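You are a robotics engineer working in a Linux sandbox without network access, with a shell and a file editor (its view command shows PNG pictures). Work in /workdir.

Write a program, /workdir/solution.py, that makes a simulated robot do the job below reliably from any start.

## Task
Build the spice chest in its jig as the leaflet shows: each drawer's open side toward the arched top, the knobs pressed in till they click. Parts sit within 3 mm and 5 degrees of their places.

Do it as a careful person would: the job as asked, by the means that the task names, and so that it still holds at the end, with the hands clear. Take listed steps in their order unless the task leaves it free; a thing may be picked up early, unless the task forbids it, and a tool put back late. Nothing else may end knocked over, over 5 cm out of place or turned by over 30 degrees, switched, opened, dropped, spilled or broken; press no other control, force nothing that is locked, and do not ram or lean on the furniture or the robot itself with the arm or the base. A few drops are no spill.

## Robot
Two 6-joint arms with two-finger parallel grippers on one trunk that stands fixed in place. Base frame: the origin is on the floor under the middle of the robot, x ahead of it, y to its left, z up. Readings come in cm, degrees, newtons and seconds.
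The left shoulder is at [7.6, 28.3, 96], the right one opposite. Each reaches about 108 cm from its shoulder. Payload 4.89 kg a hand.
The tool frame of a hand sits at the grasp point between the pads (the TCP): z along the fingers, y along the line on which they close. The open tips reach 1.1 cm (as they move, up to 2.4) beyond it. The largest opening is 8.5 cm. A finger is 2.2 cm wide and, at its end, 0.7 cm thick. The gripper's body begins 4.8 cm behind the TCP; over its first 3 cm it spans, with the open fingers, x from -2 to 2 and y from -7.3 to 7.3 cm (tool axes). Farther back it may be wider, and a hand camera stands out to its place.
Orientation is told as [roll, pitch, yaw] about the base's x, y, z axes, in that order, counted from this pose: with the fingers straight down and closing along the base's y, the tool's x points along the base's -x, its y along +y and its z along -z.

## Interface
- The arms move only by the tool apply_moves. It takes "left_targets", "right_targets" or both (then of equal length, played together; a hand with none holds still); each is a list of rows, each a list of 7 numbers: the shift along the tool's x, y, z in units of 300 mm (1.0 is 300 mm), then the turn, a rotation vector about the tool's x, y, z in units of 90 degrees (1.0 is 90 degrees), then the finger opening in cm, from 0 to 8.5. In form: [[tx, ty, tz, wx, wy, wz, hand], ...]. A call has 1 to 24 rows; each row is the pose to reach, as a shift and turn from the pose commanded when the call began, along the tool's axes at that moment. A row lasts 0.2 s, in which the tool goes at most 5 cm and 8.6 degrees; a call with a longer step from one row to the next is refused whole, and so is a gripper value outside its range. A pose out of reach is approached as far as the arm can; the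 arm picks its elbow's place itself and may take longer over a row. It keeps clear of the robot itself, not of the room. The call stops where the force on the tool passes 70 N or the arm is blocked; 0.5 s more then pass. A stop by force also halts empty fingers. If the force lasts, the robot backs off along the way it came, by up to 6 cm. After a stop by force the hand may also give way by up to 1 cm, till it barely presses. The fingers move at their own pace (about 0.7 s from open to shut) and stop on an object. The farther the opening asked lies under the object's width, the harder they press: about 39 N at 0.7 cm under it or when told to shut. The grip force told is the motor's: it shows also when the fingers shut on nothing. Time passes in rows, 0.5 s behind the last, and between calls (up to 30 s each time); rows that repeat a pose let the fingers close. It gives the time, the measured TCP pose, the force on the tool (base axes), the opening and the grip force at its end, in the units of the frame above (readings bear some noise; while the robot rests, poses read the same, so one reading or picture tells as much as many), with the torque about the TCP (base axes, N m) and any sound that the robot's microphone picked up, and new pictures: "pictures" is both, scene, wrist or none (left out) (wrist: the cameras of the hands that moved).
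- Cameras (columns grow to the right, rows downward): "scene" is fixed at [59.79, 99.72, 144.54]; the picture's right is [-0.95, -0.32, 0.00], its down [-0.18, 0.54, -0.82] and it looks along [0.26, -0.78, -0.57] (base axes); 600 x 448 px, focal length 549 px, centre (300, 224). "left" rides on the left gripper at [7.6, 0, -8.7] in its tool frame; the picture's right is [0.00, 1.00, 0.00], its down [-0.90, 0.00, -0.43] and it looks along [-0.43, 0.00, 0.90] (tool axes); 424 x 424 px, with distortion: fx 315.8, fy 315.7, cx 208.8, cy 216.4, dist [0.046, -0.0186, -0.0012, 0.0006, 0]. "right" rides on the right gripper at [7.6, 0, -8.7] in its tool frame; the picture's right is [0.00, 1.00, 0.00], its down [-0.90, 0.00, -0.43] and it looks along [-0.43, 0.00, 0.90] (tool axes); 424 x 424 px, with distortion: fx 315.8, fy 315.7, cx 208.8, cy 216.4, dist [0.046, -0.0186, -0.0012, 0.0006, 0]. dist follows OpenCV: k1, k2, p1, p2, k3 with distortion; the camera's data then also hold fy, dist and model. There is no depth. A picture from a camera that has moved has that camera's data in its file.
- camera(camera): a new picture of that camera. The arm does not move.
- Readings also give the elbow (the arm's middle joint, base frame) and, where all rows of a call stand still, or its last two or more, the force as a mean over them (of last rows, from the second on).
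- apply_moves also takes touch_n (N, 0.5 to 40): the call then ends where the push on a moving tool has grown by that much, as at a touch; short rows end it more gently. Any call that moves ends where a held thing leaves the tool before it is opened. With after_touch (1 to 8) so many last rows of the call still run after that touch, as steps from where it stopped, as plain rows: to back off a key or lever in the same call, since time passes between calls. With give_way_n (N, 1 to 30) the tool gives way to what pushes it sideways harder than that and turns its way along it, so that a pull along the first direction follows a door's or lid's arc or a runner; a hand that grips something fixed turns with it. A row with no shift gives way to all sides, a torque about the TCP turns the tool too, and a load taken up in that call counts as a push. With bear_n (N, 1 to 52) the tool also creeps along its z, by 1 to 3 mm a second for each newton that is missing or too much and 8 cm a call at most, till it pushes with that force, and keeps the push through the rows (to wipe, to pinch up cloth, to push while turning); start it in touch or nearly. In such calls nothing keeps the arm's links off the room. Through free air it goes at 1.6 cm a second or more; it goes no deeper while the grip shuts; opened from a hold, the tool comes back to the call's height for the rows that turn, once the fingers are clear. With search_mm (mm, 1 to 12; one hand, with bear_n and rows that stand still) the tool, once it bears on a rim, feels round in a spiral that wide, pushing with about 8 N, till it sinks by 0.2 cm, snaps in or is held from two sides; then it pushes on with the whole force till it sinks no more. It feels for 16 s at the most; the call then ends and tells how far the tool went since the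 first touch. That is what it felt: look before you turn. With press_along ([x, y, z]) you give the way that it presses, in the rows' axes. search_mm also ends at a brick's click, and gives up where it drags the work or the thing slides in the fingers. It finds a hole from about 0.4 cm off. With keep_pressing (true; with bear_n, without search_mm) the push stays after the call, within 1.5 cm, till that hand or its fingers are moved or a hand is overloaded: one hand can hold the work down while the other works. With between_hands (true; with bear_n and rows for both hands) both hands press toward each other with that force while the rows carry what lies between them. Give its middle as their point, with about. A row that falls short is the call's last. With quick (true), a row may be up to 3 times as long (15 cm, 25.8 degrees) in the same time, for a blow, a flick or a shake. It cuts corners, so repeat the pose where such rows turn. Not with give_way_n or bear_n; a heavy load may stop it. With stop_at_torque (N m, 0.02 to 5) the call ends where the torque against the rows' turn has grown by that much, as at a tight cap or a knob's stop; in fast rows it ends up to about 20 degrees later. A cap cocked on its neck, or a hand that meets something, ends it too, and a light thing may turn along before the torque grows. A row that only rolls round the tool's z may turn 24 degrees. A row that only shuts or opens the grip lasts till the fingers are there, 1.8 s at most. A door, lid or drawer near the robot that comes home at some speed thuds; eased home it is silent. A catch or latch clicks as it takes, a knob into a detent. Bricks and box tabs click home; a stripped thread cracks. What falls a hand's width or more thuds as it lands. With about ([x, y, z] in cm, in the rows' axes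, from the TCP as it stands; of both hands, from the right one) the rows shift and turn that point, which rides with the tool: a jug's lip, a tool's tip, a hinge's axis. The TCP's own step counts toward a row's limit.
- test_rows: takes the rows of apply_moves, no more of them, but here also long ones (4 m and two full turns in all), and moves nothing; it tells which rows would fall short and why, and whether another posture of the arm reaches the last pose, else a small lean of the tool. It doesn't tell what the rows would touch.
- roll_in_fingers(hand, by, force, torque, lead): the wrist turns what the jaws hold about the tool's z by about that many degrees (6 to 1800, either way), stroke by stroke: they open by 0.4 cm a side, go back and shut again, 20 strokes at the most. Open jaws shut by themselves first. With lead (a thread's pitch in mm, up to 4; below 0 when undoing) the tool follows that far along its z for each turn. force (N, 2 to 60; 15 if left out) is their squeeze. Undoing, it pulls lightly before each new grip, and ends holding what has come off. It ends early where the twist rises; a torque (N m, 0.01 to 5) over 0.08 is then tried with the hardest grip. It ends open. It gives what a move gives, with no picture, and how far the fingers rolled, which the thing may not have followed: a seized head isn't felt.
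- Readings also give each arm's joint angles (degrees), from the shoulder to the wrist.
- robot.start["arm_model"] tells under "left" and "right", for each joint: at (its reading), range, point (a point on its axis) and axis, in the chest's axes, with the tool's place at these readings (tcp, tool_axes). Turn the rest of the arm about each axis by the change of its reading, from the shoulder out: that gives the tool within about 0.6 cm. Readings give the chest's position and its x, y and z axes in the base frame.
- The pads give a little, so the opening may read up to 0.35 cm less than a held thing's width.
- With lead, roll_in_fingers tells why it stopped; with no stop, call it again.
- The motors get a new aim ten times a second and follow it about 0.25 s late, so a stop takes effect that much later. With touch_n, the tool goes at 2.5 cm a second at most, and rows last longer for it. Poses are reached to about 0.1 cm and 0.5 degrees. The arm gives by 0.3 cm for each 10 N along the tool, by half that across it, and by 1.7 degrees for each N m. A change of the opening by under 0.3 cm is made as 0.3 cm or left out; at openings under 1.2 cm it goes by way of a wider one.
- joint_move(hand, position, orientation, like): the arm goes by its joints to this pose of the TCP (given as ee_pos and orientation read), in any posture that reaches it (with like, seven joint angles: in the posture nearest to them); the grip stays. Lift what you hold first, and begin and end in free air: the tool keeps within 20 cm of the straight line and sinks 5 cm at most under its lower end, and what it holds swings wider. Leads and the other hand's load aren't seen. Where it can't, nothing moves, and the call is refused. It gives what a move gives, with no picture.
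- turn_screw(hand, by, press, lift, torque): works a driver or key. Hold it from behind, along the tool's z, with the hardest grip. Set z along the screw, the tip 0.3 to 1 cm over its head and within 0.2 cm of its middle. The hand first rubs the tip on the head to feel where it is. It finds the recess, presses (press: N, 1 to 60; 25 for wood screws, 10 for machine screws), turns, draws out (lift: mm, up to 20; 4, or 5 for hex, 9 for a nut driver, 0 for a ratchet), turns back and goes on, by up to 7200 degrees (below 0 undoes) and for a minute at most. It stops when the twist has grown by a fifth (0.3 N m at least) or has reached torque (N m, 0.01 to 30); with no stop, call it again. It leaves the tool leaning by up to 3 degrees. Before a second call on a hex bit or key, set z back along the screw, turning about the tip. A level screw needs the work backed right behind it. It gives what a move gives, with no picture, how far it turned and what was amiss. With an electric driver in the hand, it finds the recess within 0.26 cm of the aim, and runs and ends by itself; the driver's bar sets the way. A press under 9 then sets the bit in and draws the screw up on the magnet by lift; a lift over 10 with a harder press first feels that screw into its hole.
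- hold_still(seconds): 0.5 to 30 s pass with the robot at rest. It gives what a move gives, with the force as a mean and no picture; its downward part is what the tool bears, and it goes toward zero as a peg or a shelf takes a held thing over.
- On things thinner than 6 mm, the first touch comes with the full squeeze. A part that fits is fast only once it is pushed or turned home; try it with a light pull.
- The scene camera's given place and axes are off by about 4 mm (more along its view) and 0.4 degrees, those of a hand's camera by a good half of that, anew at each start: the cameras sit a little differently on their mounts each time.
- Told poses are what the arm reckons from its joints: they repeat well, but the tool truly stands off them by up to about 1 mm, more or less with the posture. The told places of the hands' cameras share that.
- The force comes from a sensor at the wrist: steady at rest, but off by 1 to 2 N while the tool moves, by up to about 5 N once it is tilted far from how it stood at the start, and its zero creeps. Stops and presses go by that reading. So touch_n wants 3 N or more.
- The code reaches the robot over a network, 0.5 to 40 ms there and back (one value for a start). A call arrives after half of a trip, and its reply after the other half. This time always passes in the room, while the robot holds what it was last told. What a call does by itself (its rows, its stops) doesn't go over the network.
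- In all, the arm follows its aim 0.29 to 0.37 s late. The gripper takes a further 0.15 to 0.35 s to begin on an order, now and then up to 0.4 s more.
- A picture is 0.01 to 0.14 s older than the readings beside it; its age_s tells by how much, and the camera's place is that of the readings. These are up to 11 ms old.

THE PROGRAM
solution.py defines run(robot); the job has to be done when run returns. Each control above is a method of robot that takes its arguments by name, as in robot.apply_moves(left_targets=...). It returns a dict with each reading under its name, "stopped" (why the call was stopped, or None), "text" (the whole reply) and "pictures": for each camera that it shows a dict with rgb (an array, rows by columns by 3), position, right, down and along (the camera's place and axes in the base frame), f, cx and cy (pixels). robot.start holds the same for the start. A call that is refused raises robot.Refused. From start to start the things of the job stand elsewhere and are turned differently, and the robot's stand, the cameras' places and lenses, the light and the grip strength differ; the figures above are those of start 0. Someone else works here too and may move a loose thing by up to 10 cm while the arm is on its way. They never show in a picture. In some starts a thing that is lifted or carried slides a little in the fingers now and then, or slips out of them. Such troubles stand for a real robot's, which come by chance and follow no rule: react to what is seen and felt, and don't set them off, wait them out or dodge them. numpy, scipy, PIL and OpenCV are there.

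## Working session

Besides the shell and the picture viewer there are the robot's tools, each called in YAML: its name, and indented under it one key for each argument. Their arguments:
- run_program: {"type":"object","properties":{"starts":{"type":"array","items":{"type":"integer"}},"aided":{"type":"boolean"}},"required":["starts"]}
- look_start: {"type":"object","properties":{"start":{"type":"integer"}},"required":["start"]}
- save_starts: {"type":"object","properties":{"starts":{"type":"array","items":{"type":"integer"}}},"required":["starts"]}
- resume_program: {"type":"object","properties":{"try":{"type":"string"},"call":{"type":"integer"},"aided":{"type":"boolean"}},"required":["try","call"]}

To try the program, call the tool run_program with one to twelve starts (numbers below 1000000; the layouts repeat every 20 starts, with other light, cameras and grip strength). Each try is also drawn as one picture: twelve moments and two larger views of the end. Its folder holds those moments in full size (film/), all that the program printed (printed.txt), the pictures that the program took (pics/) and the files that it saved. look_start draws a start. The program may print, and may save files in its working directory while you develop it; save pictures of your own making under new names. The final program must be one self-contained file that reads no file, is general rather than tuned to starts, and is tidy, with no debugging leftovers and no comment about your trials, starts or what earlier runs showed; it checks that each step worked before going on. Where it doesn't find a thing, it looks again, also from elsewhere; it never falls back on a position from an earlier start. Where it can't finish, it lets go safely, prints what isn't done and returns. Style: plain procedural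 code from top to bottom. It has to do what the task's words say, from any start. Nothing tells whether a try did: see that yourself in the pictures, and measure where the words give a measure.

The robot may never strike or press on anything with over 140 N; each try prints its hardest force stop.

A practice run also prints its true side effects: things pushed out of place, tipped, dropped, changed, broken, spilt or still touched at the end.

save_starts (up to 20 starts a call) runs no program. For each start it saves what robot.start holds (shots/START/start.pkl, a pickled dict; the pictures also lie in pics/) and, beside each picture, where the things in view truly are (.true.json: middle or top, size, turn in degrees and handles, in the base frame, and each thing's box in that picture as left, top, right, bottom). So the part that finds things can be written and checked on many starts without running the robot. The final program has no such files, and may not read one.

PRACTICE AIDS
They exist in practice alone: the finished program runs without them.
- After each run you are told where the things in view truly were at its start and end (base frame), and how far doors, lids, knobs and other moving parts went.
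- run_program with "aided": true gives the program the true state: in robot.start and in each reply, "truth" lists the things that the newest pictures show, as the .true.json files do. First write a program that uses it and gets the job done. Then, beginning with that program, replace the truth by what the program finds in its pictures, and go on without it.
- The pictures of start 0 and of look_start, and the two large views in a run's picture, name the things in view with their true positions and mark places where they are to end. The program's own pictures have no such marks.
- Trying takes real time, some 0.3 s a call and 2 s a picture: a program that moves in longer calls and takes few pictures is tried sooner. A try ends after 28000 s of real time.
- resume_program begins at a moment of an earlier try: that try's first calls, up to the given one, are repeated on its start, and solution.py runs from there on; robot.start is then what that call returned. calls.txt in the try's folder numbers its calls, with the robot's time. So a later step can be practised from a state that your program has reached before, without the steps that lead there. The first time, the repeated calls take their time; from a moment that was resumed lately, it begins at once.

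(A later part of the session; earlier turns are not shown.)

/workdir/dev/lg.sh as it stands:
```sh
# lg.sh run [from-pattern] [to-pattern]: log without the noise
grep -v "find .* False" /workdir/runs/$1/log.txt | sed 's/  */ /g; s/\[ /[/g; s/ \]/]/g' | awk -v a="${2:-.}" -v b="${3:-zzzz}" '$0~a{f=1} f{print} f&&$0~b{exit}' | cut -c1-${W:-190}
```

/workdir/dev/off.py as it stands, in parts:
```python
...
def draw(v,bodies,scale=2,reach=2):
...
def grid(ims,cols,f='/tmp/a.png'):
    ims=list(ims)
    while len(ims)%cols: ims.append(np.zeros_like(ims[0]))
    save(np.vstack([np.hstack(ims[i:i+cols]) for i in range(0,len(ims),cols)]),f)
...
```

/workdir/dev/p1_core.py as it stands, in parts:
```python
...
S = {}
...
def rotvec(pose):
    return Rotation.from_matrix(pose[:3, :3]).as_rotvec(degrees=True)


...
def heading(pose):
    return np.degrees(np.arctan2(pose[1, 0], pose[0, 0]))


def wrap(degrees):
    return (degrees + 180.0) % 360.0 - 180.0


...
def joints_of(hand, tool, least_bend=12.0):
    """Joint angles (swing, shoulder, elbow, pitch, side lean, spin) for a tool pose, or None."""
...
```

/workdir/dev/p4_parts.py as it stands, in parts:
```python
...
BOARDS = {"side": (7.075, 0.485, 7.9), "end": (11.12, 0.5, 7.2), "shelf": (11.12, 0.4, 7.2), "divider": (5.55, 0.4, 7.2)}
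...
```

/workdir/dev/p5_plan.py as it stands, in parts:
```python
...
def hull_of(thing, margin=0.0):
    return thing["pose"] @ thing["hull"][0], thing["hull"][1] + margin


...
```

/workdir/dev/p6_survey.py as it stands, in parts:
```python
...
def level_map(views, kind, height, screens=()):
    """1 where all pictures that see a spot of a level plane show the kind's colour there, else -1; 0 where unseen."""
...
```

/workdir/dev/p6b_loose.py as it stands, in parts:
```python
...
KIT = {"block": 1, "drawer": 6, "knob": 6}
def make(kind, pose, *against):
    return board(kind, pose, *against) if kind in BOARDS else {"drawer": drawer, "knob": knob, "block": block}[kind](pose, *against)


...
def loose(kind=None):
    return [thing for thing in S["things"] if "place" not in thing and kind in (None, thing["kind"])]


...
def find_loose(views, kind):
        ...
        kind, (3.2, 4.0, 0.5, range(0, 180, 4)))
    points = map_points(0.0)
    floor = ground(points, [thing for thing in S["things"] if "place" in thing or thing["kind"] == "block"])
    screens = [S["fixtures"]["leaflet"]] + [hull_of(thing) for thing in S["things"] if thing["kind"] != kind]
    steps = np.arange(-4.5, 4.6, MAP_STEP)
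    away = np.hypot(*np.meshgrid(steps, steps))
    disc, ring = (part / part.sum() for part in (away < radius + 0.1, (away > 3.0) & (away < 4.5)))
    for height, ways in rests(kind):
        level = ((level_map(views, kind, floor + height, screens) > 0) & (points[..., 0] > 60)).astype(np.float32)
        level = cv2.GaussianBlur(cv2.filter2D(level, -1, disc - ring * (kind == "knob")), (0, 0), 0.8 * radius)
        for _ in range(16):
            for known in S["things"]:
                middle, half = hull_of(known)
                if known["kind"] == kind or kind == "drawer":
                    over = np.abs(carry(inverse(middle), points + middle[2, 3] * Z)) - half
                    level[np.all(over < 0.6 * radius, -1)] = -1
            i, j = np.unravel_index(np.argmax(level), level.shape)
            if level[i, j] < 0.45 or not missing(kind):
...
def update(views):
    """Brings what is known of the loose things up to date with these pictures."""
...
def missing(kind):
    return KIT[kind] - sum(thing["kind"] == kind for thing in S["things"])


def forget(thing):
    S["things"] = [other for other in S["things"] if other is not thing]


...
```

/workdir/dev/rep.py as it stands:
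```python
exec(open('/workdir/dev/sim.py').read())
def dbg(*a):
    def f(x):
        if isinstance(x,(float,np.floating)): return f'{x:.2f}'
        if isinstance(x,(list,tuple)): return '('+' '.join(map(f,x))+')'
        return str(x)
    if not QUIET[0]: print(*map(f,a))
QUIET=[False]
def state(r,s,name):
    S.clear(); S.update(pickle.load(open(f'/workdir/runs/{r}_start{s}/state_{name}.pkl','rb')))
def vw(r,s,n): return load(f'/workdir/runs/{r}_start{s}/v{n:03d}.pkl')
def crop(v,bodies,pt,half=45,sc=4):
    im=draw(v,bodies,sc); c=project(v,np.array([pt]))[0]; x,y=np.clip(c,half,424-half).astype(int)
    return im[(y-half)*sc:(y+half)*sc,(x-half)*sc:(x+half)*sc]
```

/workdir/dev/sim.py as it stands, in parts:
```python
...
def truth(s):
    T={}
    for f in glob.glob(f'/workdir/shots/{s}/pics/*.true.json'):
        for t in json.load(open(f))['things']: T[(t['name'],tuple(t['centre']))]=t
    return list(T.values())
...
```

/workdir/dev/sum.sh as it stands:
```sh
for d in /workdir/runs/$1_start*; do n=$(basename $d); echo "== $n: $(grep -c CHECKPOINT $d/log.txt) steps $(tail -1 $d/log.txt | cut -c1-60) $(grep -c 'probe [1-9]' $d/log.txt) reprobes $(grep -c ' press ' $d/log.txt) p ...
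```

```bash
cd /workdir/dev; cat sim.py ov2.py; ls /workdir/shots | tr '\n' ' '; ls /workdir/runs | tr '\n' ' '; df -h /workdir | tail -1; sh sum.sh 023 5
```

```text
# offline world from the truth files
exec(open('/workdir/dev/off.py').read())
for f in sorted(glob.glob('/workdir/dev/p[5-9]*_*.py')): exec(open(f).read())
import json,time,types
def dbg(*a): pass
def truth(s):
    T={}
    for f in glob.glob(f'/workdir/shots/{s}/pics/*.true.json'):
        for t in json.load(open(f))['things']: T[(t['name'],tuple(t['centre']))]=t
    return list(T.values())
def world(s,jy,leaf=(20,0)):
    st=pickle.load(open(f'/workdir/shots/{s}/start.pkl','rb'))
    begin(types.SimpleNamespace(start=st))
    S['command']['right']=rest_pose('right')
    back=back_board(shift(85,jy,BENCH+BACK_TOP)); S['back']=back
    K={'divider':'divider','side board':'side','end board':'end','notched shelf board':'shelf'}
    for t in truth(s):
        c=t['centre']
        if t['name'] in K: S['things'].append(board(K[t['name']],shift(c[0],c[1],t['foot_top_z'][1])@turn(Z,t['yaw'])))
        if t['name']=='spice drawer': S['things'].append(drawer(shift(c[0],c[1],81.2)@turn(Z,t['yaw'])))
    S['fixtures'].update(bench=box((59.5,-130,0),(200,130,BENCH)),jig=box((-10.6,-16,-BACK_TOP),(12.5,16,-1.5),back['pose']),back=box((-9.4,-14.4,-BACK_TOP),(12.2,14.4,0),back['pose']),
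       leaflet=box((-1.6,-21.5,-9),(30.2,21.5,.3),shift(85+leaf[0],jy+leaf[1],75.3)@turn(Y,-60)))
def jig_y(s):
    v=startview(s,'scene'); S.setdefault('mount',{}); 
    m=is_wood(v)
    sc,j=best_match(level_map([v],[m],76.3),back_pattern,19.0,(0,))
    return j[1,3]
# ov2.py scale cols run:n ... overlay over several runs
exec(open('/workdir/dev/off.py').read())
def bodies_of(v):
    out=[back_board(v['p']['back'])] if v['p']['back'] is not None else []
    for k,p in v['p']['things']: out.append(board(k,p,EITHER) if k in BOARDS else globals()[k](p))
    return out
sc=float(sys.argv[1]); cols=int(sys.argv[2]); ims=[]
for a in sys.argv[3:]:
    r,s,n=a.split(':'); v=load(f'/workdir/runs/{r}_start{s}/v{int(n):03d}.pkl'); S['mount']=v['p']['mount']
    ims.append(draw(v,bodies_of(v) if sc>0 else [],abs(sc)))
grid(ims,cols)
0 1 10 11 12 13 14 15 16 17 18 19 2 3 4 5 6 7 8 9 002_start0 003_start0 004_start0 005_start0 006_start13 006_start14 007_start13 008_start13 009_start13 010_start13 011_start13 012_start13 013_start13 014_start20 014_start21 014_start22 014_start23 014_start24 014_start27 014_start29 014_start31 015_start12 015_start14 015_start16 015_start17 015_start3 015_start9 016_start13 017_start13 018_start13 019_start13 020_start13 021_start13 022_start40 022_start43 022_start44 022_start47 023_start40 023_start41 023_start42 023_start45 023_start46 023_start48 023_start49 023_start50 /dev/vda        252G  4.3G   77G   6% /
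== 023_start40: 17 steps 1048s p182 CRASH Trouble('the knob cannot be taken as it lie 1 reprobes 3 presses
741s p139 TROUBLE the knob was not made out where it lay None
814s p149 TROUBLE the knob was not made out where it lay None
999s p172 TROUBLE the knob cannot be taken as it lies None
1012s p174 TROUBLE the knob cannot be taken as it lies None
1021s p176 TROUBLE the knob cannot be taken as it lies None
== 023_start41: 20 steps 1219s p198 DONE 1 reprobes 6 presses
598s p108 TROUBLE the fingers met something on their way down stopped in row 11 (right hand): the force on the tool changed by as much as was asked; t
== 023_start42: 19 steps 1428s p246 CRASH Trouble('the knob was not made out where it 5 reprobes 5 presses
190s p35 probe 3 None [0.66 -0.87 0.41] 0.04 [-0.08 0.03 0.01] [0.09 0.1 -0.03]
756s p144 TROUBLE the knob was not made out where it lay None
840s p156 TROUBLE the knob is not where it was None
854s p158 TROUBLE the knob was not made out where it lay None
877s p161 TROUBLE the knob is not where it was None
== 023_start45: 15 steps 898s p164 CRASH Trouble('the knob in the fingers was not mad 0 reprobes 1 presses
840s p152 TROUBLE the knob in the fingers was not made out None
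851s p154 TROUBLE the knob in the fingers was not made out None
862s p156 TROUBLE the knob in the fingers was not made out None
874s p158 TROUBLE the knob in the fingers was not made out None
887s p162 TROUBLE the knob in the fingers was not made out None
== 023_start46: 17 steps 1063s p182 CRASH Trouble('the knob was not made out where it 0 reprobes 3 presses
902s p158 TROUBLE the knob was not made out where it lay None
912s p159 TROUBLE the knob was not made out where it lay None
1010s p173 TROUBLE the knob was not made out where it lay None
1021s p174 TROUBLE the knob was not made out where it lay None
1028s p175 TROUBLE the knob was not made out where it lay None
== 023_start48: 13 steps 748s p139 CRASH Trouble('the drawer cannot be taken as it li 0 reprobes 0 presses
680s p128 EVENT thud stopped in row 12 (right hand): the held thing left the tool; the commanded pose is now the measured one [104.24 -18.67 92.15] 3.
680s p128 TROUBLE the drawer is not in the fingers stopped in row 12 (right hand): the held thing left the tool; the commanded pose is now the measure
680s p128 LOST drawer 3.64 [104.24 -18.67 92.15] [104.83 -18.52 92.59]
709s p135 TROUBLE the drawer cannot be taken as it lies None
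718s p136 TROUBLE the drawer cannot be taken as it lies None
== 023_start49: 12 steps 674s p134 CRASH Trouble('the drawer was not made out where i 0 reprobes 0 presses
611s p119 TROUBLE the drawer was not made out where it lay None
624s p122 TROUBLE the drawer was not made out where it lay None
636s p125 TROUBLE the drawer was not made out where it lay None
649s p128 TROUBLE the drawer was not made out where it lay None
661s p131 TROUBLE the drawer was not made out where it lay None
== 023_start50: 19 steps 1359s p223 CRASH Trouble('the knob was not made out where it 0 reprobes 5 presses
760s p139 TROUBLE the knob was not made out where it lay None
1254s p198 TROUBLE the knob was not made out where it lay None
1278s p203 TROUBLE the knob was not made out where it lay None
1298s p208 TROUBLE the knob was not made out where it lay None
1318s p213 TROUBLE the knob was not made out where it lay None
```

View /workdir/start0/pics/000_scene.png

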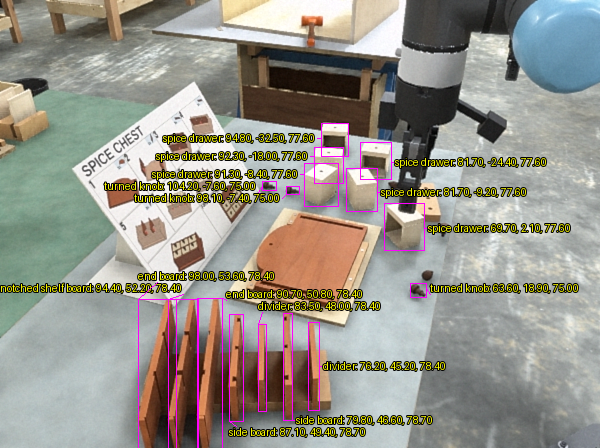

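```bash
cd /workdir/dev; cat off.py; python3 ov2.py -1 3 023:49:119 023:49:120 023:49:121 023:50:203 023:46:175 023:45:152
```

```text
import pickle,glob,sys,os
exec(open('/workdir/dev/p1_core.py').read()); exec(open('/workdir/dev/p2_vision.py').read())
np.set_printoptions(precision=3,suppress=True,linewidth=160)
S['mount']={k:np.eye(4) for k in('left','right','scene')}
def load(f):
    p=pickle.load(open(f,'rb')); v=make_view(p['hand'],p); v['p']=p; v['file']=os.path.basename(f); return v
def ortho(v,frame,w,h,res):
    xs=np.arange(w,-w,-res); ys=np.arange(h,-h,-res)
    P=np.stack([*np.meshgrid(xs,ys,indexing='ij'),np.zeros((len(xs),len(ys)))],-1)
    return sample(v['rgb'],project(v,carry(frame,P)))
def save(im,f='/tmp/a.png'): cv2.imwrite(f,np.clip(im,0,255).astype(np.uint8)[:,:,::-1])
exec(open('/workdir/dev/p3_fit.py').read())
_load=load
def load(f):
    v=_load(f); p=v['p']
    for h in OTHER: v['blockers']+=hand_boxes(p['tools'][h],p['open'][h])
    return v
def draw(v,bodies,scale=2,reach=2):
    im=cv2.resize(v['rgb'],None,fx=scale,fy=scale,interpolation=cv2.INTER_CUBIC)
    for b in bodies:
        if not len(b['edges']): continue
        idx,t,a,w=find_edges(v,b,boxes_of([o for o in bodies if o is not b]),reach)
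        if not len(idx): continue
        px=project(v,carry(b['pose'],b['edges'][idx,:3])); m=np.abs(((t-px)*a).sum(1))
        for q,mm,ww in zip(px,m,w):
            cv2.circle(im,tuple(np.round(((q+.5)*scale-.5)*16).astype(int)),16,(0,255,0) if mm<.8 and ww>.1 else (0,0,255),-1,cv2.LINE_AA,4)
    return im[::-1,::-1] if v['name']!='scene' else im
def grid(ims,cols,f='/tmp/a.png'):
    ims=list(ims)
    while len(ims)%cols: ims.append(np.zeros_like(ims[0]))
    save(np.vstack([np.hstack(ims[i:i+cols]) for i in range(0,len(ims),cols)]),f)
def edge_stats(views,body,others,groups,reach=2):
    """mean outward offset (cm) of the found edges for each group of outline rows"""
    acc={}
    for v in views:
        idx,t,a,w=find_edges(v,body,others,reach)
        if not len(idx): continue
        P=carry(body['pose'],body['edges'][idx,:3]); px=project(v,P)
        inn=np.cross(body['edges'][idx,6:9],body['edges'][idx,3:6])@body['pose'][:3,:3].T
        g=((project(v,P+0.01*inn)-px)*a).sum(1)*100
        m=((t-px)*a).sum(1)
        for i,mm,gg,ww in zip(idx,m,g,w):
            if ww>.3: acc.setdefault(groups[i],[]).append((mm,gg))
    out={}
    for k,l in acc.items():
        l=np.array(l); out[k]=(-np.median(l[:,0]/l[:,1]),len(l),np.std(l[:,0]))
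    return out
def dimfit(views,bodies,reaches,mounts,loose=0.3,intr=False,gs=0.2):
    """like fit, with a free outward offset per edge group (body['groups']), optional height offset ('hgroups') and lens"""
    keys=sorted({g for b in bodies for g in b['groups'] if g}|{g for b in bodies for g in b.get('hgroups',[]) if g})
    tot=np.zeros(len(keys))
    blocks=[(b,'pose',b['pose'],b['spread']) for b in bodies]+[(v,'nudge',np.eye(4),loose*spread(.1,.1,.1,.15,.15,.15)) for v in views]+[(S['mount'],n,np.eye(4),spread(.25,.25,.3,.3,.3,.3)) for n in mounts]
    nb=6*len(blocks); N=nb+len(keys)+4*len(mounts); it=np.zeros(4*len(mounts))
    for b in bodies:
        G=np.zeros((len(b['edges']),3,len(keys)))
        for i,g in enumerate(b['groups']):
            if g: G[i,:,keys.index(g)]+=np.cross(b['edges'][i,3:6],b['edges'][i,6:9])
        for i,g in enumerate(b.get('hgroups',[])):
            if g: G[i,:,keys.index(g)]+=b['edges'][i,6:9]
        b['G']=G
    for reach in reaches:
        found=[(v,b,find_edges(view,body,[o for o in bodies if o is not body],reach)) for v,view in enumerate(views) for b,body in enumerate(bodies) if len(body['edges'])]
        for _ in range(3):
            w=np.concatenate([b[3]**-2 for b in blocks]+[np.full(len(keys),gs**-2.)]+[np.array([3,3,3,.03])**-2.*(1 if intr else 1e8)]*len(mounts))
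            M=np.diag(w); pull=-w*np.concatenate([untwist(inverse(f)@o[k]) for o,k,f,_ in blocks]+[tot,it]); ms=[]
            for v,b,(index,targets,across,weight) in found:
                if not len(index): continue
                view,body=views[v],bodies[b]
                rel=inverse(camera_pose(view))@body['pose']; own=body['edges'][index,:3]; local=carry(rel,own); px=to_pixels(view,local)
                miss=((targets-px)*across).sum(1)
                g=np.stack([((to_pixels(view,local+1e-3*e)-px)*across).sum(1)*1e3 for e in np.eye(3)],1); t=g@rel[:3,:3]
                J=np.zeros((len(index),N)); bc=-np.c_[g,np.cross(local,g)]
                J[:,6*b:6*b+6]=np.c_[t,np.cross(own,t)]; k=len(bodies)+v; J[:,6*k:6*k+6]=bc
                if view['name'] in mounts:
                    m=mounts.index(view['name']); k=len(bodies)+len(views)+m; J[:,6*k:6*k+6]=bc
                    xy=local[:,:2]/local[:,2:]; o=nb+len(keys)+4*m
                    J[:,o]=(xy*across).sum(1); J[:,o+1:o+3]=across; J[:,o+3]=316*(xy*across).sum(1)*(xy**2).sum(1)
                J[:,nb:nb+len(keys)]=np.einsum('ni,nik->nk',t,body['G'][index])
                tr=2*weight/(1+(miss/max(.35,.3*reach))**2)**2/max(1,reach/2)**2
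                M+=J.T@(J*tr[:,None]); pull+=J.T@(miss*tr); ms.append(miss[weight>.3])
            d=np.linalg.solve(M,pull)
            for (o,k,_,_),s in zip(blocks,d[:nb].reshape(-1,6)): o[k]=o[k]@twist(s)
            dk=d[nb:nb+len(keys)]; tot+=dk
            for b in bodies: b['edges'][:,:3]+=b['G']@dk
            di=d[nb+len(keys):]; it+=di
            for view in views:
                if view['name'] in mounts:
                    a=di[4*mounts.index(view['name']):][:4]; view['lens']+=np.array([[a[0],0,a[1]],[0,a[0],a[2]],[0,0,0]]); view['dist'][0]+=a[3]
    sd=np.sqrt(np.diag(np.linalg.inv(M))); ms=np.concatenate(ms)
    print('mad px',np.median(np.abs(ms))*1.48,'inl',np.mean(np.abs(ms)<.8),'intr',it,sd[nb+len(keys):])
    print('  '.join(f'{k}:{tot[i]:+.3f}({sd[nb+i]:.3f})' for i,k in enumerate(keys)))
    for m,h in enumerate(mounts):
        k=6*(len(bodies)+len(views)+m); print(h,S['mount'][h][:3,3],rotvec(S['mount'][h]),'sd',sd[k:k+3],np.degrees(sd[k+3:k+6]))
    n=np.array([np.r_[v['nudge'][:3,3],rotvec(v['nudge'])] for v in views]); print('nudge rms',np.sqrt((n**2).mean(0)))
def mount0():
    S['mount']['left']=shift(.191,-.238,.075)@turn(np.array([-.056,.293,-.292])); S['mount']['right']=shift(-.009,.044,.298)@turn(np.array([-.095,.449,-.357]))
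def gridlines(im,n):
    im=im.copy()
    for i in range(0,im.shape[0],n): im[i,::6]=255
    for i in range(0,im.shape[1],n): im[::6,i]=255
    return im
def tri(obs):
    A=np.zeros((3,3)); b=np.zeros(3)
    for v,px in obs:
        d=unit(rays(v,[px])[0]); P=np.eye(3)-np.outer(d,d); A+=P; b+=P@camera_pose(v)[:3,3]
    return np.linalg.solve(A,b)
def startview(s,c):
    st=pickle.load(open(f'/workdir/shots/{s}/start.pkl','rb')); return make_view(c,st['pictures'][c])
exec(open('/workdir/dev/p4_parts.py').read())
```

View /tmp/a.png

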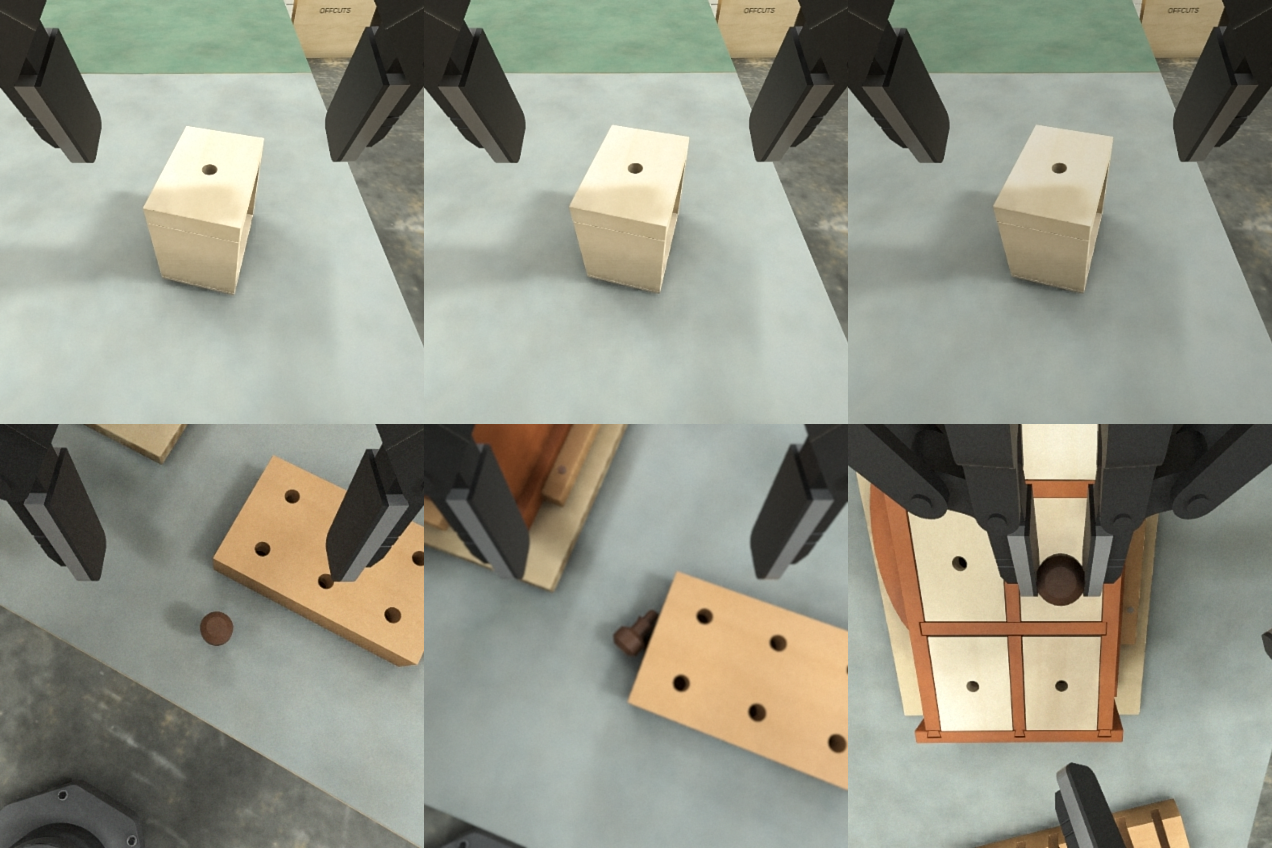

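```bash
cd /workdir/dev; cat > /tmp/t1.py <<'E'
exec(open('/workdir/dev/rep.py').read())
import glob
print(sorted(os.path.basename(f) for f in glob.glob('/workdir/runs/023_start49/state*')))
state('023',49,'12')
for t in S['things']:
    if 'place' not in t: print(t['kind'],t['pose'][:3,3],heading(t['pose']))
for t in loose('drawer'): forget(t)
S['things']=[dict(t,**{k:v for k,v in make(t['kind'],t['pose']).items() if k in('edges','boxes','hull')}) if 'place' not in t else t for t in S['things']]
vs=[vw('023',49,n) for n in (120,121,122)]
ims=[]
for k in (1,2,3):
    for t in loose('drawer'): forget(t)
    update(vs[:k])
    for t in loose('drawer'): print(k,t['pose'][:3,3],heading(t['pose']),t['pose'][2,2],t['doubt'],t['score'])
    ims.append(crop(vs[0],loose('drawer'),hull_of(loose('drawer')[0])[0][:3,3],100,2))
grid(ims,3)
E
python3 /tmp/t1.py
```

```text
['state_10.pkl', 'state_11.pkl', 'state_8.pkl', 'state_9.pkl', 'state_bottom_end_board.pkl', 'state_left_divider.pkl', 'state_left_side.pkl', 'state_right_divider.pkl', 'state_right_side.pkl', 'state_shelf.pkl', 'state_survey.pkl', 'state_top_end_board.pkl']Traceback (most recent call last):
  File "/tmp/t1.py", line 4, in <module>
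    state('023',49,'12')
    ~~~~~^^^^^^^^^^^^^^^
  File "<string>", line 10, in state
FileNotFoundError: [Errno 2] No such file or directory: '/workdir/runs/023_start49/state_12.pkl'
```

```bash
cd /workdir/dev; sed -i "s/49,'12'/49,'11'/; /^print(sorted/d" /tmp/t1.py; python3 /tmp/t1.py
```

```text
block [ 78.764 -17.978  76.117] -2.1751016694524963
drawer [105.669 -42.307  81.199] -15.084562312494588
drawer [110.303  10.161  75.099] -107.61031946256679
knob [ 88.547 -11.376  74.987] 118.89626140973705
knob [70.635  5.472 74.99 ] -94.48829987023315
knob [ 74.631 -25.925  75.009] 94.94536924608978
knob [101.558 -18.073  74.92 ] 61.13665241681983
knob [ 69.45  -15.229  75.01 ] -175.93808116988902
knob [ 63.885 -21.363  76.438] 3.3262173867282865
find drawer True 0.97 212.00 1 [105.593 -42.171  81.201] 165.06 1.00
find drawer False 0.02 181.00 1 [102.95 -40.65  81.2 ] 76.00 1.00
find drawer False 0.06 86.00 1 [121.3  -53.25  81.2 ] 134.00 1.00
find drawer False 0.12 111.00 1 [103.55 -41.75  81.2 ] 168.00 1.00
find drawer False 0.26 89.00 1 [112.243 -42.771  76.4  ] 76.00 0.00
find drawer False 0.15 102.00 1 [106.861 -41.592  76.4  ] 74.00 0.00
find drawer False 0.17 53.00 1 [109.592 -39.489  76.4  ] 164.00 0.00
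find drawer False 0.16 64.00 1 [111.611 -39.608  76.4  ] 106.00 0.00
find drawer False 0.07 109.00 1 [106.362 -41.134  77.4  ] 36.00 0.00
find drawer False 0.00 0.00 0 [122.641 -54.451  77.4  ] -4.00 0.00
find drawer False 0.06 69.00 1 [123.262 -54.166  77.4  ] -36.00 -0.00
1 [105.593 -42.171  81.201] 165.059734716281 0.9999963522987351 1 0.9669811320754716
find drawer True 0.61 328.00 2 [105.48  -42.183  74.18 ] -14.05 -1.00
find drawer False 0.03 177.00 2 [121.15 -53.1   81.2 ] 134.00 1.00
find drawer False 0.13 254.00 2 [101.95 -41.8   74.  ] -164.00 -1.00
find drawer False 0.12 153.00 2 [112.08  -41.826  76.4  ] 84.00 0.00
find drawer False 0.07 246.00 2 [106.739 -41.614  76.4  ] 66.00 0.00
find drawer False 0.09 238.00 2 [106.208 -40.686  77.4  ] 40.00 0.00
find drawer False 0.00 0.00 0 [122.641 -54.451  77.4  ] -4.00 0.00
find drawer False 0.03 140.00 2 [123.108 -54.364  77.4  ] -40.00 -0.00
2 [105.444 -42.206  81.38 ] 165.94909220969905 0.9999825281808089 1 0.6067073170731707
find drawer True 0.64 492.00 3 [105.487 -42.183  74.184] -14.13 -1.00
find drawer False 0.03 263.00 3 [121.15 -53.1   81.2 ] 134.00 1.00
find drawer False 0.12 381.00 3 [101.95 -41.8   74.  ] -164.00 -1.00
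find drawer False 0.14 233.00 3 [112.08  -41.826  76.4  ] 84.00 0.00
find drawer False 0.07 369.00 3 [106.739 -41.614  76.4  ] 66.00 0.00
find drawer False 0.09 357.00 3 [106.208 -40.686  77.4  ] 40.00 0.00
find drawer False 0.00 0.00 0 [122.641 -54.451  77.4  ] -4.00 0.00
find drawer False 0.03 203.00 3 [123.025 -54.459  77.4  ] -42.00 -0.00
3 [105.449 -42.206  81.384] 165.86864061009834 0.9999807751684476 1 0.6361788617886179
```

View /tmp/a.png

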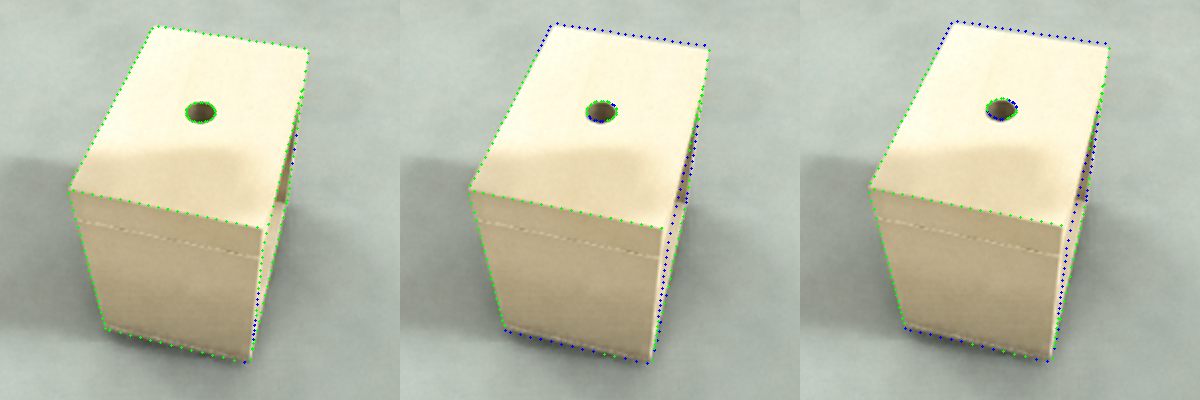

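```bash
cd /workdir/dev; cat > /tmp/t1.py <<'E'
exec(open('/workdir/dev/rep.py').read())
state('023',49,'11'); QUIET[0]=True
for t in loose('drawer'): forget(t)
S['things']=[dict(t,**{k:v for k,v in make(t['kind'],t['pose']).items() if k in('edges','boxes','hull')}) if 'place' not in t else t for t in S['things']]
for n in (117,118,119,120,121,122,123,124):
    v=vw('023',49,n)
    for t in loose('drawer'): forget(t)
    update([v])
    print(n,v['told'][:3,3],rotvec(v['told']),v['p'].get('age_s'),[(t['pose'][:3,3],round(heading(t['pose']),1),round(t['score'],2)) for t in loose('drawer')], joints_of('right',v['p']['tools']['right'],0))
E
python3 /tmp/t1.py; grep -n "" /workdir/runs/023_start49/calls.txt | awk -F: '$1>0' | grep -n "61[0-9]\.\|62[0-4]\." | cut -c1-140 | head -20
```

```text
117 [ 92.76 -42.43  92.87] [104.201 104.005  37.735] 0.022 [(array([105.603, -42.199,  81.205]), np.float64(165.0), np.float64(0.96))] [-8.745 71.808 21.184 14.342  2.157  8.374]
118 [ 92.84 -42.42  92.96] [104.205 103.98   37.735] 0.045 [(array([105.618, -42.204,  81.196]), np.float64(165.0), np.float64(0.96))] [-8.733 72.019 20.61  14.343  2.154  8.362]
119 [ 92.83 -42.42  92.97] [104.205 103.98   37.735] 0.014 [(array([105.602, -42.204,  81.213]), np.float64(165.0), np.float64(0.96))] [-8.733 72.017 20.599 14.343  2.154  8.362]
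120 [ 92.73 -42.3   92.94] [104.186 103.997  37.756] 0.017 [(array([105.593, -42.171,  81.201]), np.float64(165.1), np.float64(0.97))] [-8.683 71.51  21.699 14.443  2.156  8.31 ]
121 [ 92.73 -42.3   92.93] [104.194 104.005  37.746] 0.04 [(array([105.597, -42.169,  81.189]), np.float64(165.0), np.float64(0.97))] [-8.679 71.642 21.405 14.344  2.141  8.31 ]
122 [ 92.73 -42.3   92.93] [104.196 104.002  37.745] 0.019 [(array([105.598, -42.169,  81.188]), np.float64(165.0), np.float64(0.96))] [-8.679 71.642 21.405 14.344  2.141  8.31 ]
123 [ 92.65 -42.31  93.16] [104.191 103.955  37.754] 0.041 [(array([105.602, -42.198,  81.218]), np.float64(164.9), np.float64(0.96))] [-8.696 71.207 21.977 14.443  2.159  8.323]
124 [ 92.64 -42.31  93.16] [104.194 103.96   37.754] 0.028 [(array([105.608, -42.196,  81.2  ]), np.float64(164.9), np.float64(0.96))] [-8.696 71.209 21.987 14.443  2.159  8.323]
307:307:307 611.3 s apply_moves
308:308:308 611.3 s camera
309:309:309 616.1 s apply_moves
310:310:310 618.1 s apply_moves
311:311:311 618.1 s camera
312:312:312 620.8 s apply_moves
313:313:313 620.8 s camera
314:314:314 623.8 s apply_moves
315:315:315 623.9 s camera
```

```bash
cd /workdir/dev; cat > /tmp/t1.py <<'E'
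exec(open('/workdir/dev/rep.py').read())
state('023',49,'11'); QUIET[0]=True
for t in loose('drawer'): forget(t)
S['things']=[dict(t,**{k:v for k,v in make(t['kind'],t['pose']).items() if k in('edges','boxes','hull')}) if 'place' not in t else t for t in S['things']]
_o=orient
def orient(views,thing):
    print('before orient',thing['pose'][:3,3],heading(thing['pose']),thing['pose'][2,2])
    _o(views,thing)
_s=search
def search(views,body,others,poses,spans,grain):
    r=_s(views,body,others,poses,spans,grain); print('search',grain,poses[0][:3,3],body['pose'][:3,3],heading(body['pose']),r.max()); return r
KIT['drawer']=5
for ns in ((120,),(120,121)):
    for t in loose('drawer'): forget(t)
    update([vw('023',49,n) for n in ns])
E
python3 /tmp/t1.py
```

```text
search 0.4 [103.25 -41.75  81.2 ] [105.65 -42.15  81.2 ] 170.0 102.11084261721095
search 0.15 [105.65 -42.15  81.2 ] [105.65 -42.15  81.2 ] 168.0 97.7944937684899
before orient [105.65 -42.15  81.2 ] 168.0 1.0000000000000002
search 0.15 [105.65 -42.15  81.2 ] [105.65 -42.15  81.2 ] 168.0 97.7944937684899
before orient [105.593 -42.171  81.201] 165.059734716281 0.9999963522987351
search 0.4 [102.25 -41.75  81.2 ] [104.65 -42.15  81.2 ] 170.0 57.38413420975425
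search 0.15 [104.65 -42.15  81.2 ] [104.95 -42.    81.2 ] 168.0 42.4370277132202
before orient [104.95 -42.    81.2 ] 168.0 1.0000000000000002
search 0.15 [104.95 -42.    74.  ] [105.1  -42.15  74.  ] -11.999999999999996 66.61431909168707
before orient [105.48  -42.183  74.18 ] -14.050354261465518 -0.999982539191242
```

```bash
cd /workdir/runs; for d in 014* 015* 022* 023*; do f=$d/log.txt; [ -f $f ] || f=$d/printed.txt; grep -B2 "left the tool\|LOST" $f | sed 's/  */ /g' | cut -c1-210 | sed "s/^/$d /" | head -5; done; echo; for d in 014* 015* 022* 023*; do f=$d/log.txt; [ -f $f ] || f=$d/printed.txt; echo -n "$d:$(grep -c ' lifted' $f) "; done; echo; echo slides; for d in 014* 015* 022* 023*; do f=$d/log.txt; [ -f $f ] || f=$d/printed.txt; sed 's/\[/ /g;s/\]/ /g' $f | awk -v d=$d '$3=="held" && ($6*$6+$7*$7+$8*$8>0.25 || $10*$10>16){print d,$1,$2,$4,$6,$7,$8,$9,$10,$11}'; done | head -50
```

```text
014_start23 111s p21 before pick 0.88 145.00 [-0.03 0.02 0.01 -0. 0. 0. ]
014_start23 116s p21 gripped 1.00 [ 0.74 -0.9 0.88] [ 0.19 0.08 -0.02]
014_start23 120s p21 lifted stopped in row 10 (left hand): the held thing left the tool; the commanded pose is now the measured one 0.00 [ 0.5 -1.1 0.3] [ 0.18 0.07 -0.03]
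014_start27 194s p38 aim off [ 0.06 -0.01 0.06] [0.1 0. 0.03] seat [5.77 0.1 7.2 ]
014_start27 198s p38 probe 2 None [1.25 0.47 0.86] [ 0. -0.02 -0.02] [ 0.08 -0.05 0.16] [-0.1 0. 0.03]
014_start27 200s p38 down stopped in row 8 (left hand): the held thing left the tool; the commanded pose is now the measured one [0.07 0.13 4.22] [-3.28 0.12 -1.18] [-0.08 0.21 0.1 ]
022_start43 91s p18 before pick side left 0.96 148.00 [0.01 0.02 0.02] [-0.02 -0. -0.01]
022_start43 96s p18 gripped 0.99 [0. 0.23 0.32] [-0.02 0.06 0.01] [-0.01 -0.02 0. ]
022_start43 100s p18 EVENT None stopped in row 8 (left hand): the held thing left the tool; the commanded pose is now the measured one [82.37 30.01 87.35] 0.00
022_start43 100s p18 lifted stopped in row 8 (left hand): the held thing left the tool; the commanded pose is now the measured one 0.00 [-0.3 0.3 0.3]
022_start43 100s p18 TROUBLE the side is not in the fingers stopped in row 8 (left hand): the held thing left the tool; the commanded pose is now the measured one
022_start44 774s p142 gripped 1.94 [ 0.04 -0.91 1.16] [0.03 0.06 0.05] [-0.01 0.01 -0.03]
022_start44 778s p142 lifted None 1.94 [ 0.04 -0.91 0.63]
022_start44 781s p142 EVENT thud stopped in row 13 (right hand): the held thing left the tool; the commanded pose is now the measured one [ 80.68 -10.41 91.03] 0.00
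022_start44 781s p142 TROUBLE the right arm stopped on its way: stopped in row 13 (right hand): the held thing left the tool; the commanded pose is now the measured one stopped in row 13 (right hand): the held thing left t
022_start44 781s p142 LOST knob 0.00 [ 80.68 -10.41 91.03] [80.57 -9.68 89.34]
023_start48 668s p128 before pick drawer right 0.98 176.00 [-0.07 0.02 0.05] [ 0.11 -0.06 0.07]
023_start48 675s p128 gripped 4.79 [ 0.72 -0.74 1.06] [0.08 0.16 0.1 ] [-0.01 -0.02 0.06]
023_start48 680s p128 EVENT thud stopped in row 12 (right hand): the held thing left the tool; the commanded pose is now the measured one [104.24 -18.67 92.15] 3.64
023_start48 680s p128 lifted stopped in row 12 (right hand): the held thing left the tool; the commanded pose is now the measured one 3.64 [ 0.2 -0.7 0.5]
023_start48 680s p128 TROUBLE the drawer is not in the fingers stopped in row 12 (right hand): the held thing left the tool; the commanded pose is now the measured one

014_start20:7 014_start21:0 014_start22:7 014_start23:3 014_start24:7 014_start27:4 014_start29:0 014_start31:7 015_start12:0 015_start14:0 015_start16:0 015_start17:0 015_start3:0 015_start9:0 022_start40:0 022_start43:1 022_start44:18 022_start47:14 023_start40:17 023_start41:20 023_start42:19 023_start45:16 023_start46:17 023_start48:13 023_start49:11 023_start50:21 
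slides
014_start27 250s p45 0.79 0.14 -0.01 -0.58 -0.03 -0.13 0.
022_start44 229s p38 0.77 0.17 0.11 -0.63 -0.03 1.42 0.02
022_start47 517s p92 0.82 0.02 -0.22 -0.49 2.92 -0.09 0.02
022_start47 560s p102 0.74 0.02 -0.12 -0.5 2.49 -0.01 -0.05
023_start41 1178s p194 0.45 -0.01 0.01 -0.03 0.04 -6.05 0.01
023_start41 1185s p196 0.67 0.01 -0. 0.03 0.02 6.51 0.
023_start42 1246s p210 0.66 0.05 0.01 -0. -0. -6.1 -0.
023_start45 840s p152 0.38 -0.03 -0.01 -0.39 0. -11.74 0.
023_start45 885s p160 0.41 0.11 -0.01 0.07 0.01 4.1 0.
023_start46 798s p144 0.58 -0.04 0.03 0.16 -0.01 -4.66 -0.
023_start48 496s p90 0.87 -0.09 0.18 -2.38 0.09 0.01 0.06
023_start50 992s p165 0.77 0.27 -0.1 0.13 -0.01 5.84 -0.
023_start50 995s p167 0.85 -0.43 0.01 -0.09 -0.02 -8.53 -0.01
```

```bash
cd /workdir/dev; python3 - <<'E'
s=open('p6b_loose.py').read()
s=s.replace("""        level = ((level_map(views, kind, floor + height, screens) > 0) & (points[..., 0] > 60)).astype(np.float32)
""","""        cuts = [level_map(views, kind, floor + part * height, screens) > 0 for part in ((1.0,) if kind == "knob" else (1.0, 0.6, 0.2))]
        level = np.mean(cuts, 0, np.float32) * cuts[0] * (points[..., 0] > 60)
""")
open('p6b_loose.py','w').write(s)
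E
cat > /tmp/t2.py <<'E'
exec(open('/workdir/dev/rep.py').read())
import re
for r,s in [('023',k) for k in (40,41,42,45,46,48,49,50)]+[('022',k) for k in (43,44,47)]:
    state(r,s,'survey'); QUIET[0]=True
    log=open(f'/workdir/runs/{r}_start{s}/log.txt').read()
    last=int(re.search(r'p(\d+) CHECKPOINT survey',log)[1]); first=int(re.search(r'p(\d+) find',log)[1])-3
    S['things']=[t for t in S['things'] if t['kind'] in BOARDS]
    vs=[vw(r,s,n) for n in range(first,last+1)]
    t0=time.time()
    for k in range(4,len(vs)+1): update(vs[k-4:k])
    T=[t for t in truth(s%20) if t['name']=='spice drawer']
    out=[]
    for t in loose('drawer'):
        q=min(T,key=lambda q:np.hypot(*(np.array(q['centre'][:2])-t['pose'][:2,3])))
        out.append((round(float(np.hypot(*(np.array(q['centre'][:2])-t['pose'][:2,3]))),1),round(wrap(q['yaw']-heading(t['pose']))),t['doubt'],round(float(t['pose'][2,2]))))
    print(s,len(vs),[missing(k) for k in KIT],f'{time.time()-t0:.0f}s',out,[(*t['pose'][:2,3].round().astype(int).tolist(),round(float(t['pose'][2,2]),1)) for t in loose('knob')])
E
python3 /tmp/t2.py | sed 's/, /,/g'; python3 /tmp/t1.py
```

```text
40 4 [0,0,0] 11s [(0.1,0,None,1),(0.1,0,None,1),(0.0,0,1,1),(0.1,180,1,1),(0.1,0,None,1),(0.1,0,None,1)] [(105,-8,0.0),(64,18,0.1),(99,-7,0.0),(63,14,0.1),(61,-2,1.0),(74,-18,0.4)]
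41 4 [0,0,0] 11s [(0.1,0,None,1),(0.1,180,1,1),(0.1,0,None,1),(0.2,180,1,1),(0.1,0,None,1),(0.1,0,1,1)] [(72,-8,0.3),(88,-36,0.0),(95,-35,0.0),(86,-23,0.3),(91,-23,0.0),(90,-26,0.0)]
42 4 [0,0,0] 11s [(0.2,0,None,1),(0.1,0,None,1),(0.2,0,None,1),(0.1,1,None,1),(0.1,0,None,1),(0.2,0,1,1)] [(65,-14,0.3),(68,4,0.3),(89,-49,-0.1),(71,-19,0.1),(98,-30,0.1),(101,-45,0.1)]
45 4 [0,0,0] 11s [(0.1,0,None,1),(0.2,0,None,1),(0.2,0,None,1),(0.2,0,None,1),(0.2,0,None,1),(0.2,0,None,1)] [(99,-17,0.3),(62,-9,-1.0),(71,-36,0.2),(76,-42,0.0),(70,-10,0.1),(71,-15,-0.0)]
46 4 [0,0,0] 11s [(0.1,1,None,1),(0.2,0,None,1),(0.1,0,None,1),(0.1,0,None,1),(0.2,1,None,1),(0.1,0,None,1)] [(73,-16,0.1),(85,-28,0.4),(66,-33,0.3),(73,-32,0.1),(88,-13,0.3),(103,-25,-0.0)]
48 4 [0,0,0] 11s [(0.1,0,None,1),(0.1,0,None,1),(0.1,0,None,1),(0.2,-1,1,1),(0.1,0,None,1),(0.1,-180,1,1)] [(63,9,-0.0),(61,-20,0.2),(85,-40,-0.0),(69,3,0.3),(66,-5,0.2),(71,-19,0.3)]
49 4 [0,1,0] 15s [(0.1,-180,1,1),(0.2,180,1,1),(0.2,0,None,1),(0.2,0,1,1),(3.3,-146,None,0)] [(89,-12,0.0),(71,5,0.2),(75,-26,0.0),(102,-18,-0.1),(69,-15,0.1),(64,-21,1.0)]
50 6 [0,1,0] 37s [(0.2,0,None,1),(0.2,0,None,1),(0.2,0,None,1),(0.1,0,None,1),(0.2,0,None,1)] [(98,-30,0.1),(92,-35,-0.0),(63,13,0.2),(103,-9,0.3),(83,-9,0.0),(65,-9,1.0)]
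43 4 [0,0,1] 11s [(0.1,0,None,1),(0.1,0,None,1),(0.1,0,None,1),(0.1,0,None,1),(0.1,0,None,1),(0.1,0,None,1)] [(70,-1,0.1),(77,-46,0.3),(90,-33,-0.1),(94,-39,-0.1),(62,-24,1.0)]
44 6 [0,0,0] 14s [(0.3,0,None,1),(0.2,0,None,1),(0.3,0,None,1),(0.3,0,1,1),(0.3,0,None,1),(0.3,0,None,1)] [(79,-15,0.3),(97,-15,-0.2),(87,-46,-0.1),(66,-33,0.3),(82,-44,0.3),(86,-12,0.3)]
47 6 [0,0,0] 14s [(0.1,0,None,1),(0.1,0,None,1),(0.1,0,None,1),(0.1,180,1,1),(0.0,0,1,1),(0.1,0,None,1)] [(100,-40,0.3),(89,-46,0.3),(62,-31,0.1),(66,-23,0.1),(66,-38,0.1),(68,-29,0.1)]
search 0.4 [104.5 -42.   81.2] [105.7 -42.   81.2] 170.0 95.63848881496202
search 0.15 [105.7 -42.   81.2] [105.55 -42.15  81.2 ] 168.0 97.70698213694757
before orient [105.55 -42.15  81.2 ] 168.0 1.0000000000000002
search 0.15 [105.55 -42.15  81.2 ] [105.55 -42.15  81.2 ] 168.0 97.70098853776388
before orient [105.591 -42.171  81.202] 165.06478859572061 0.9999966373717569
search 0.4 [103.   -41.75  81.2 ] [105.4  -42.15  81.2 ] 170.0 189.00518002427566
search 0.15 [105.4  -42.15  81.2 ] [105.55 -42.15  81.2 ] 168.0 190.2513365357099
before orient [105.55 -42.15  81.2 ] 168.0 1.0000000000000002
search 0.15 [105.55 -42.15  81.2 ] [105.55 -42.15  81.2 ] 168.0 190.24407886626764
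before orient [105.596 -42.169  81.194] 165.01745304059733 0.9999950320182607
```

```bash
cd /workdir/dev; cat > /tmp/t3.py <<'E'
exec(open('/workdir/dev/rep.py').read())
import re
ims=[]
for r,s in [('023',49),('023',50)]:
    state(r,s,'survey'); QUIET[0]=True
    log=open(f'/workdir/runs/{r}_start{s}/log.txt').read()
    last=int(re.search(r'p(\d+) CHECKPOINT survey',log)[1]); first=int(re.search(r'p(\d+) find',log)[1])-3
    S['things']=[t for t in S['things'] if t['kind'] in BOARDS]
    vs=[vw(r,s,n) for n in range(first,last+1)]
    L=[]
    def dbg(*a):
        if a[1]=='drawer' and a[3]>.3: print(s,a[2],round(a[3],2),a[4],a[5],a[6].round(1),round(a[7]),round(a[8]))
    update(vs[:4])
    print([(t['centre'],t['yaw']) for t in truth(s%20) if t['name']=='spice drawer'])
    ims+=[draw(v,loose('drawer')+loose('knob'),1) for v in vs[:3]]
grid(ims,3)
E
python3 /tmp/t3.py
```

```text
49 True 0.87 198.0 1 [65.1 -5.3 81.2] -1 1
49 True 0.99 550.0 3 [ 92.2 -26.1  81.2] 5 1
49 True 0.98 539.0 3 [103.  -26.8  81.2] -73 1
49 True 0.99 178.0 1 [105.6 -42.3  81.2] 165 1
49 False 0.35 269.0 2 [ 91.1 -46.8  76.4] -148 0
49 True 0.98 44.0 2 [105.2 -29.9  76.4] 15 0
49 True 0.84 256.0 2 [ 91.8 -42.   77.7] -1 0
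[([65.1, -5.2, 77.6], 179.0), ([105.6, -42.1, 77.6], 165.0), ([92.2, -25.9, 77.6], -175.0), ([103.0, -26.6, 77.6], -73.0), ([76.9, -39.3, 77.6], -28.0), ([88.9, -43.7, 77.6], -147.0)]
50 True 0.98 659.0 3 [103.2 -21.   81.2] -56 1
50 True 0.81 390.0 2 [69.5 -1.  81.2] 160 1
50 True 1.0 581.0 3 [ 87.8 -19.8  81.2] -38 1
50 True 0.97 221.0 1 [ 74.5 -27.3  81.2] -133 1
50 True 0.96 392.0 2 [ 81.6 -38.3  81.2] -126 1
50 False 0.32 219.0 1 [90.6  0.3 81.2] 0 1
[([69.3, -1.1, 77.6], -20.0), ([74.3, -27.4, 77.6], -133.0), ([81.4, -38.3, 77.6], -126.0), ([89.8, -9.5, 77.6], 154.0), ([87.7, -19.8, 77.6], -38.0), ([103.0, -21.0, 77.6], -56.0)]
```

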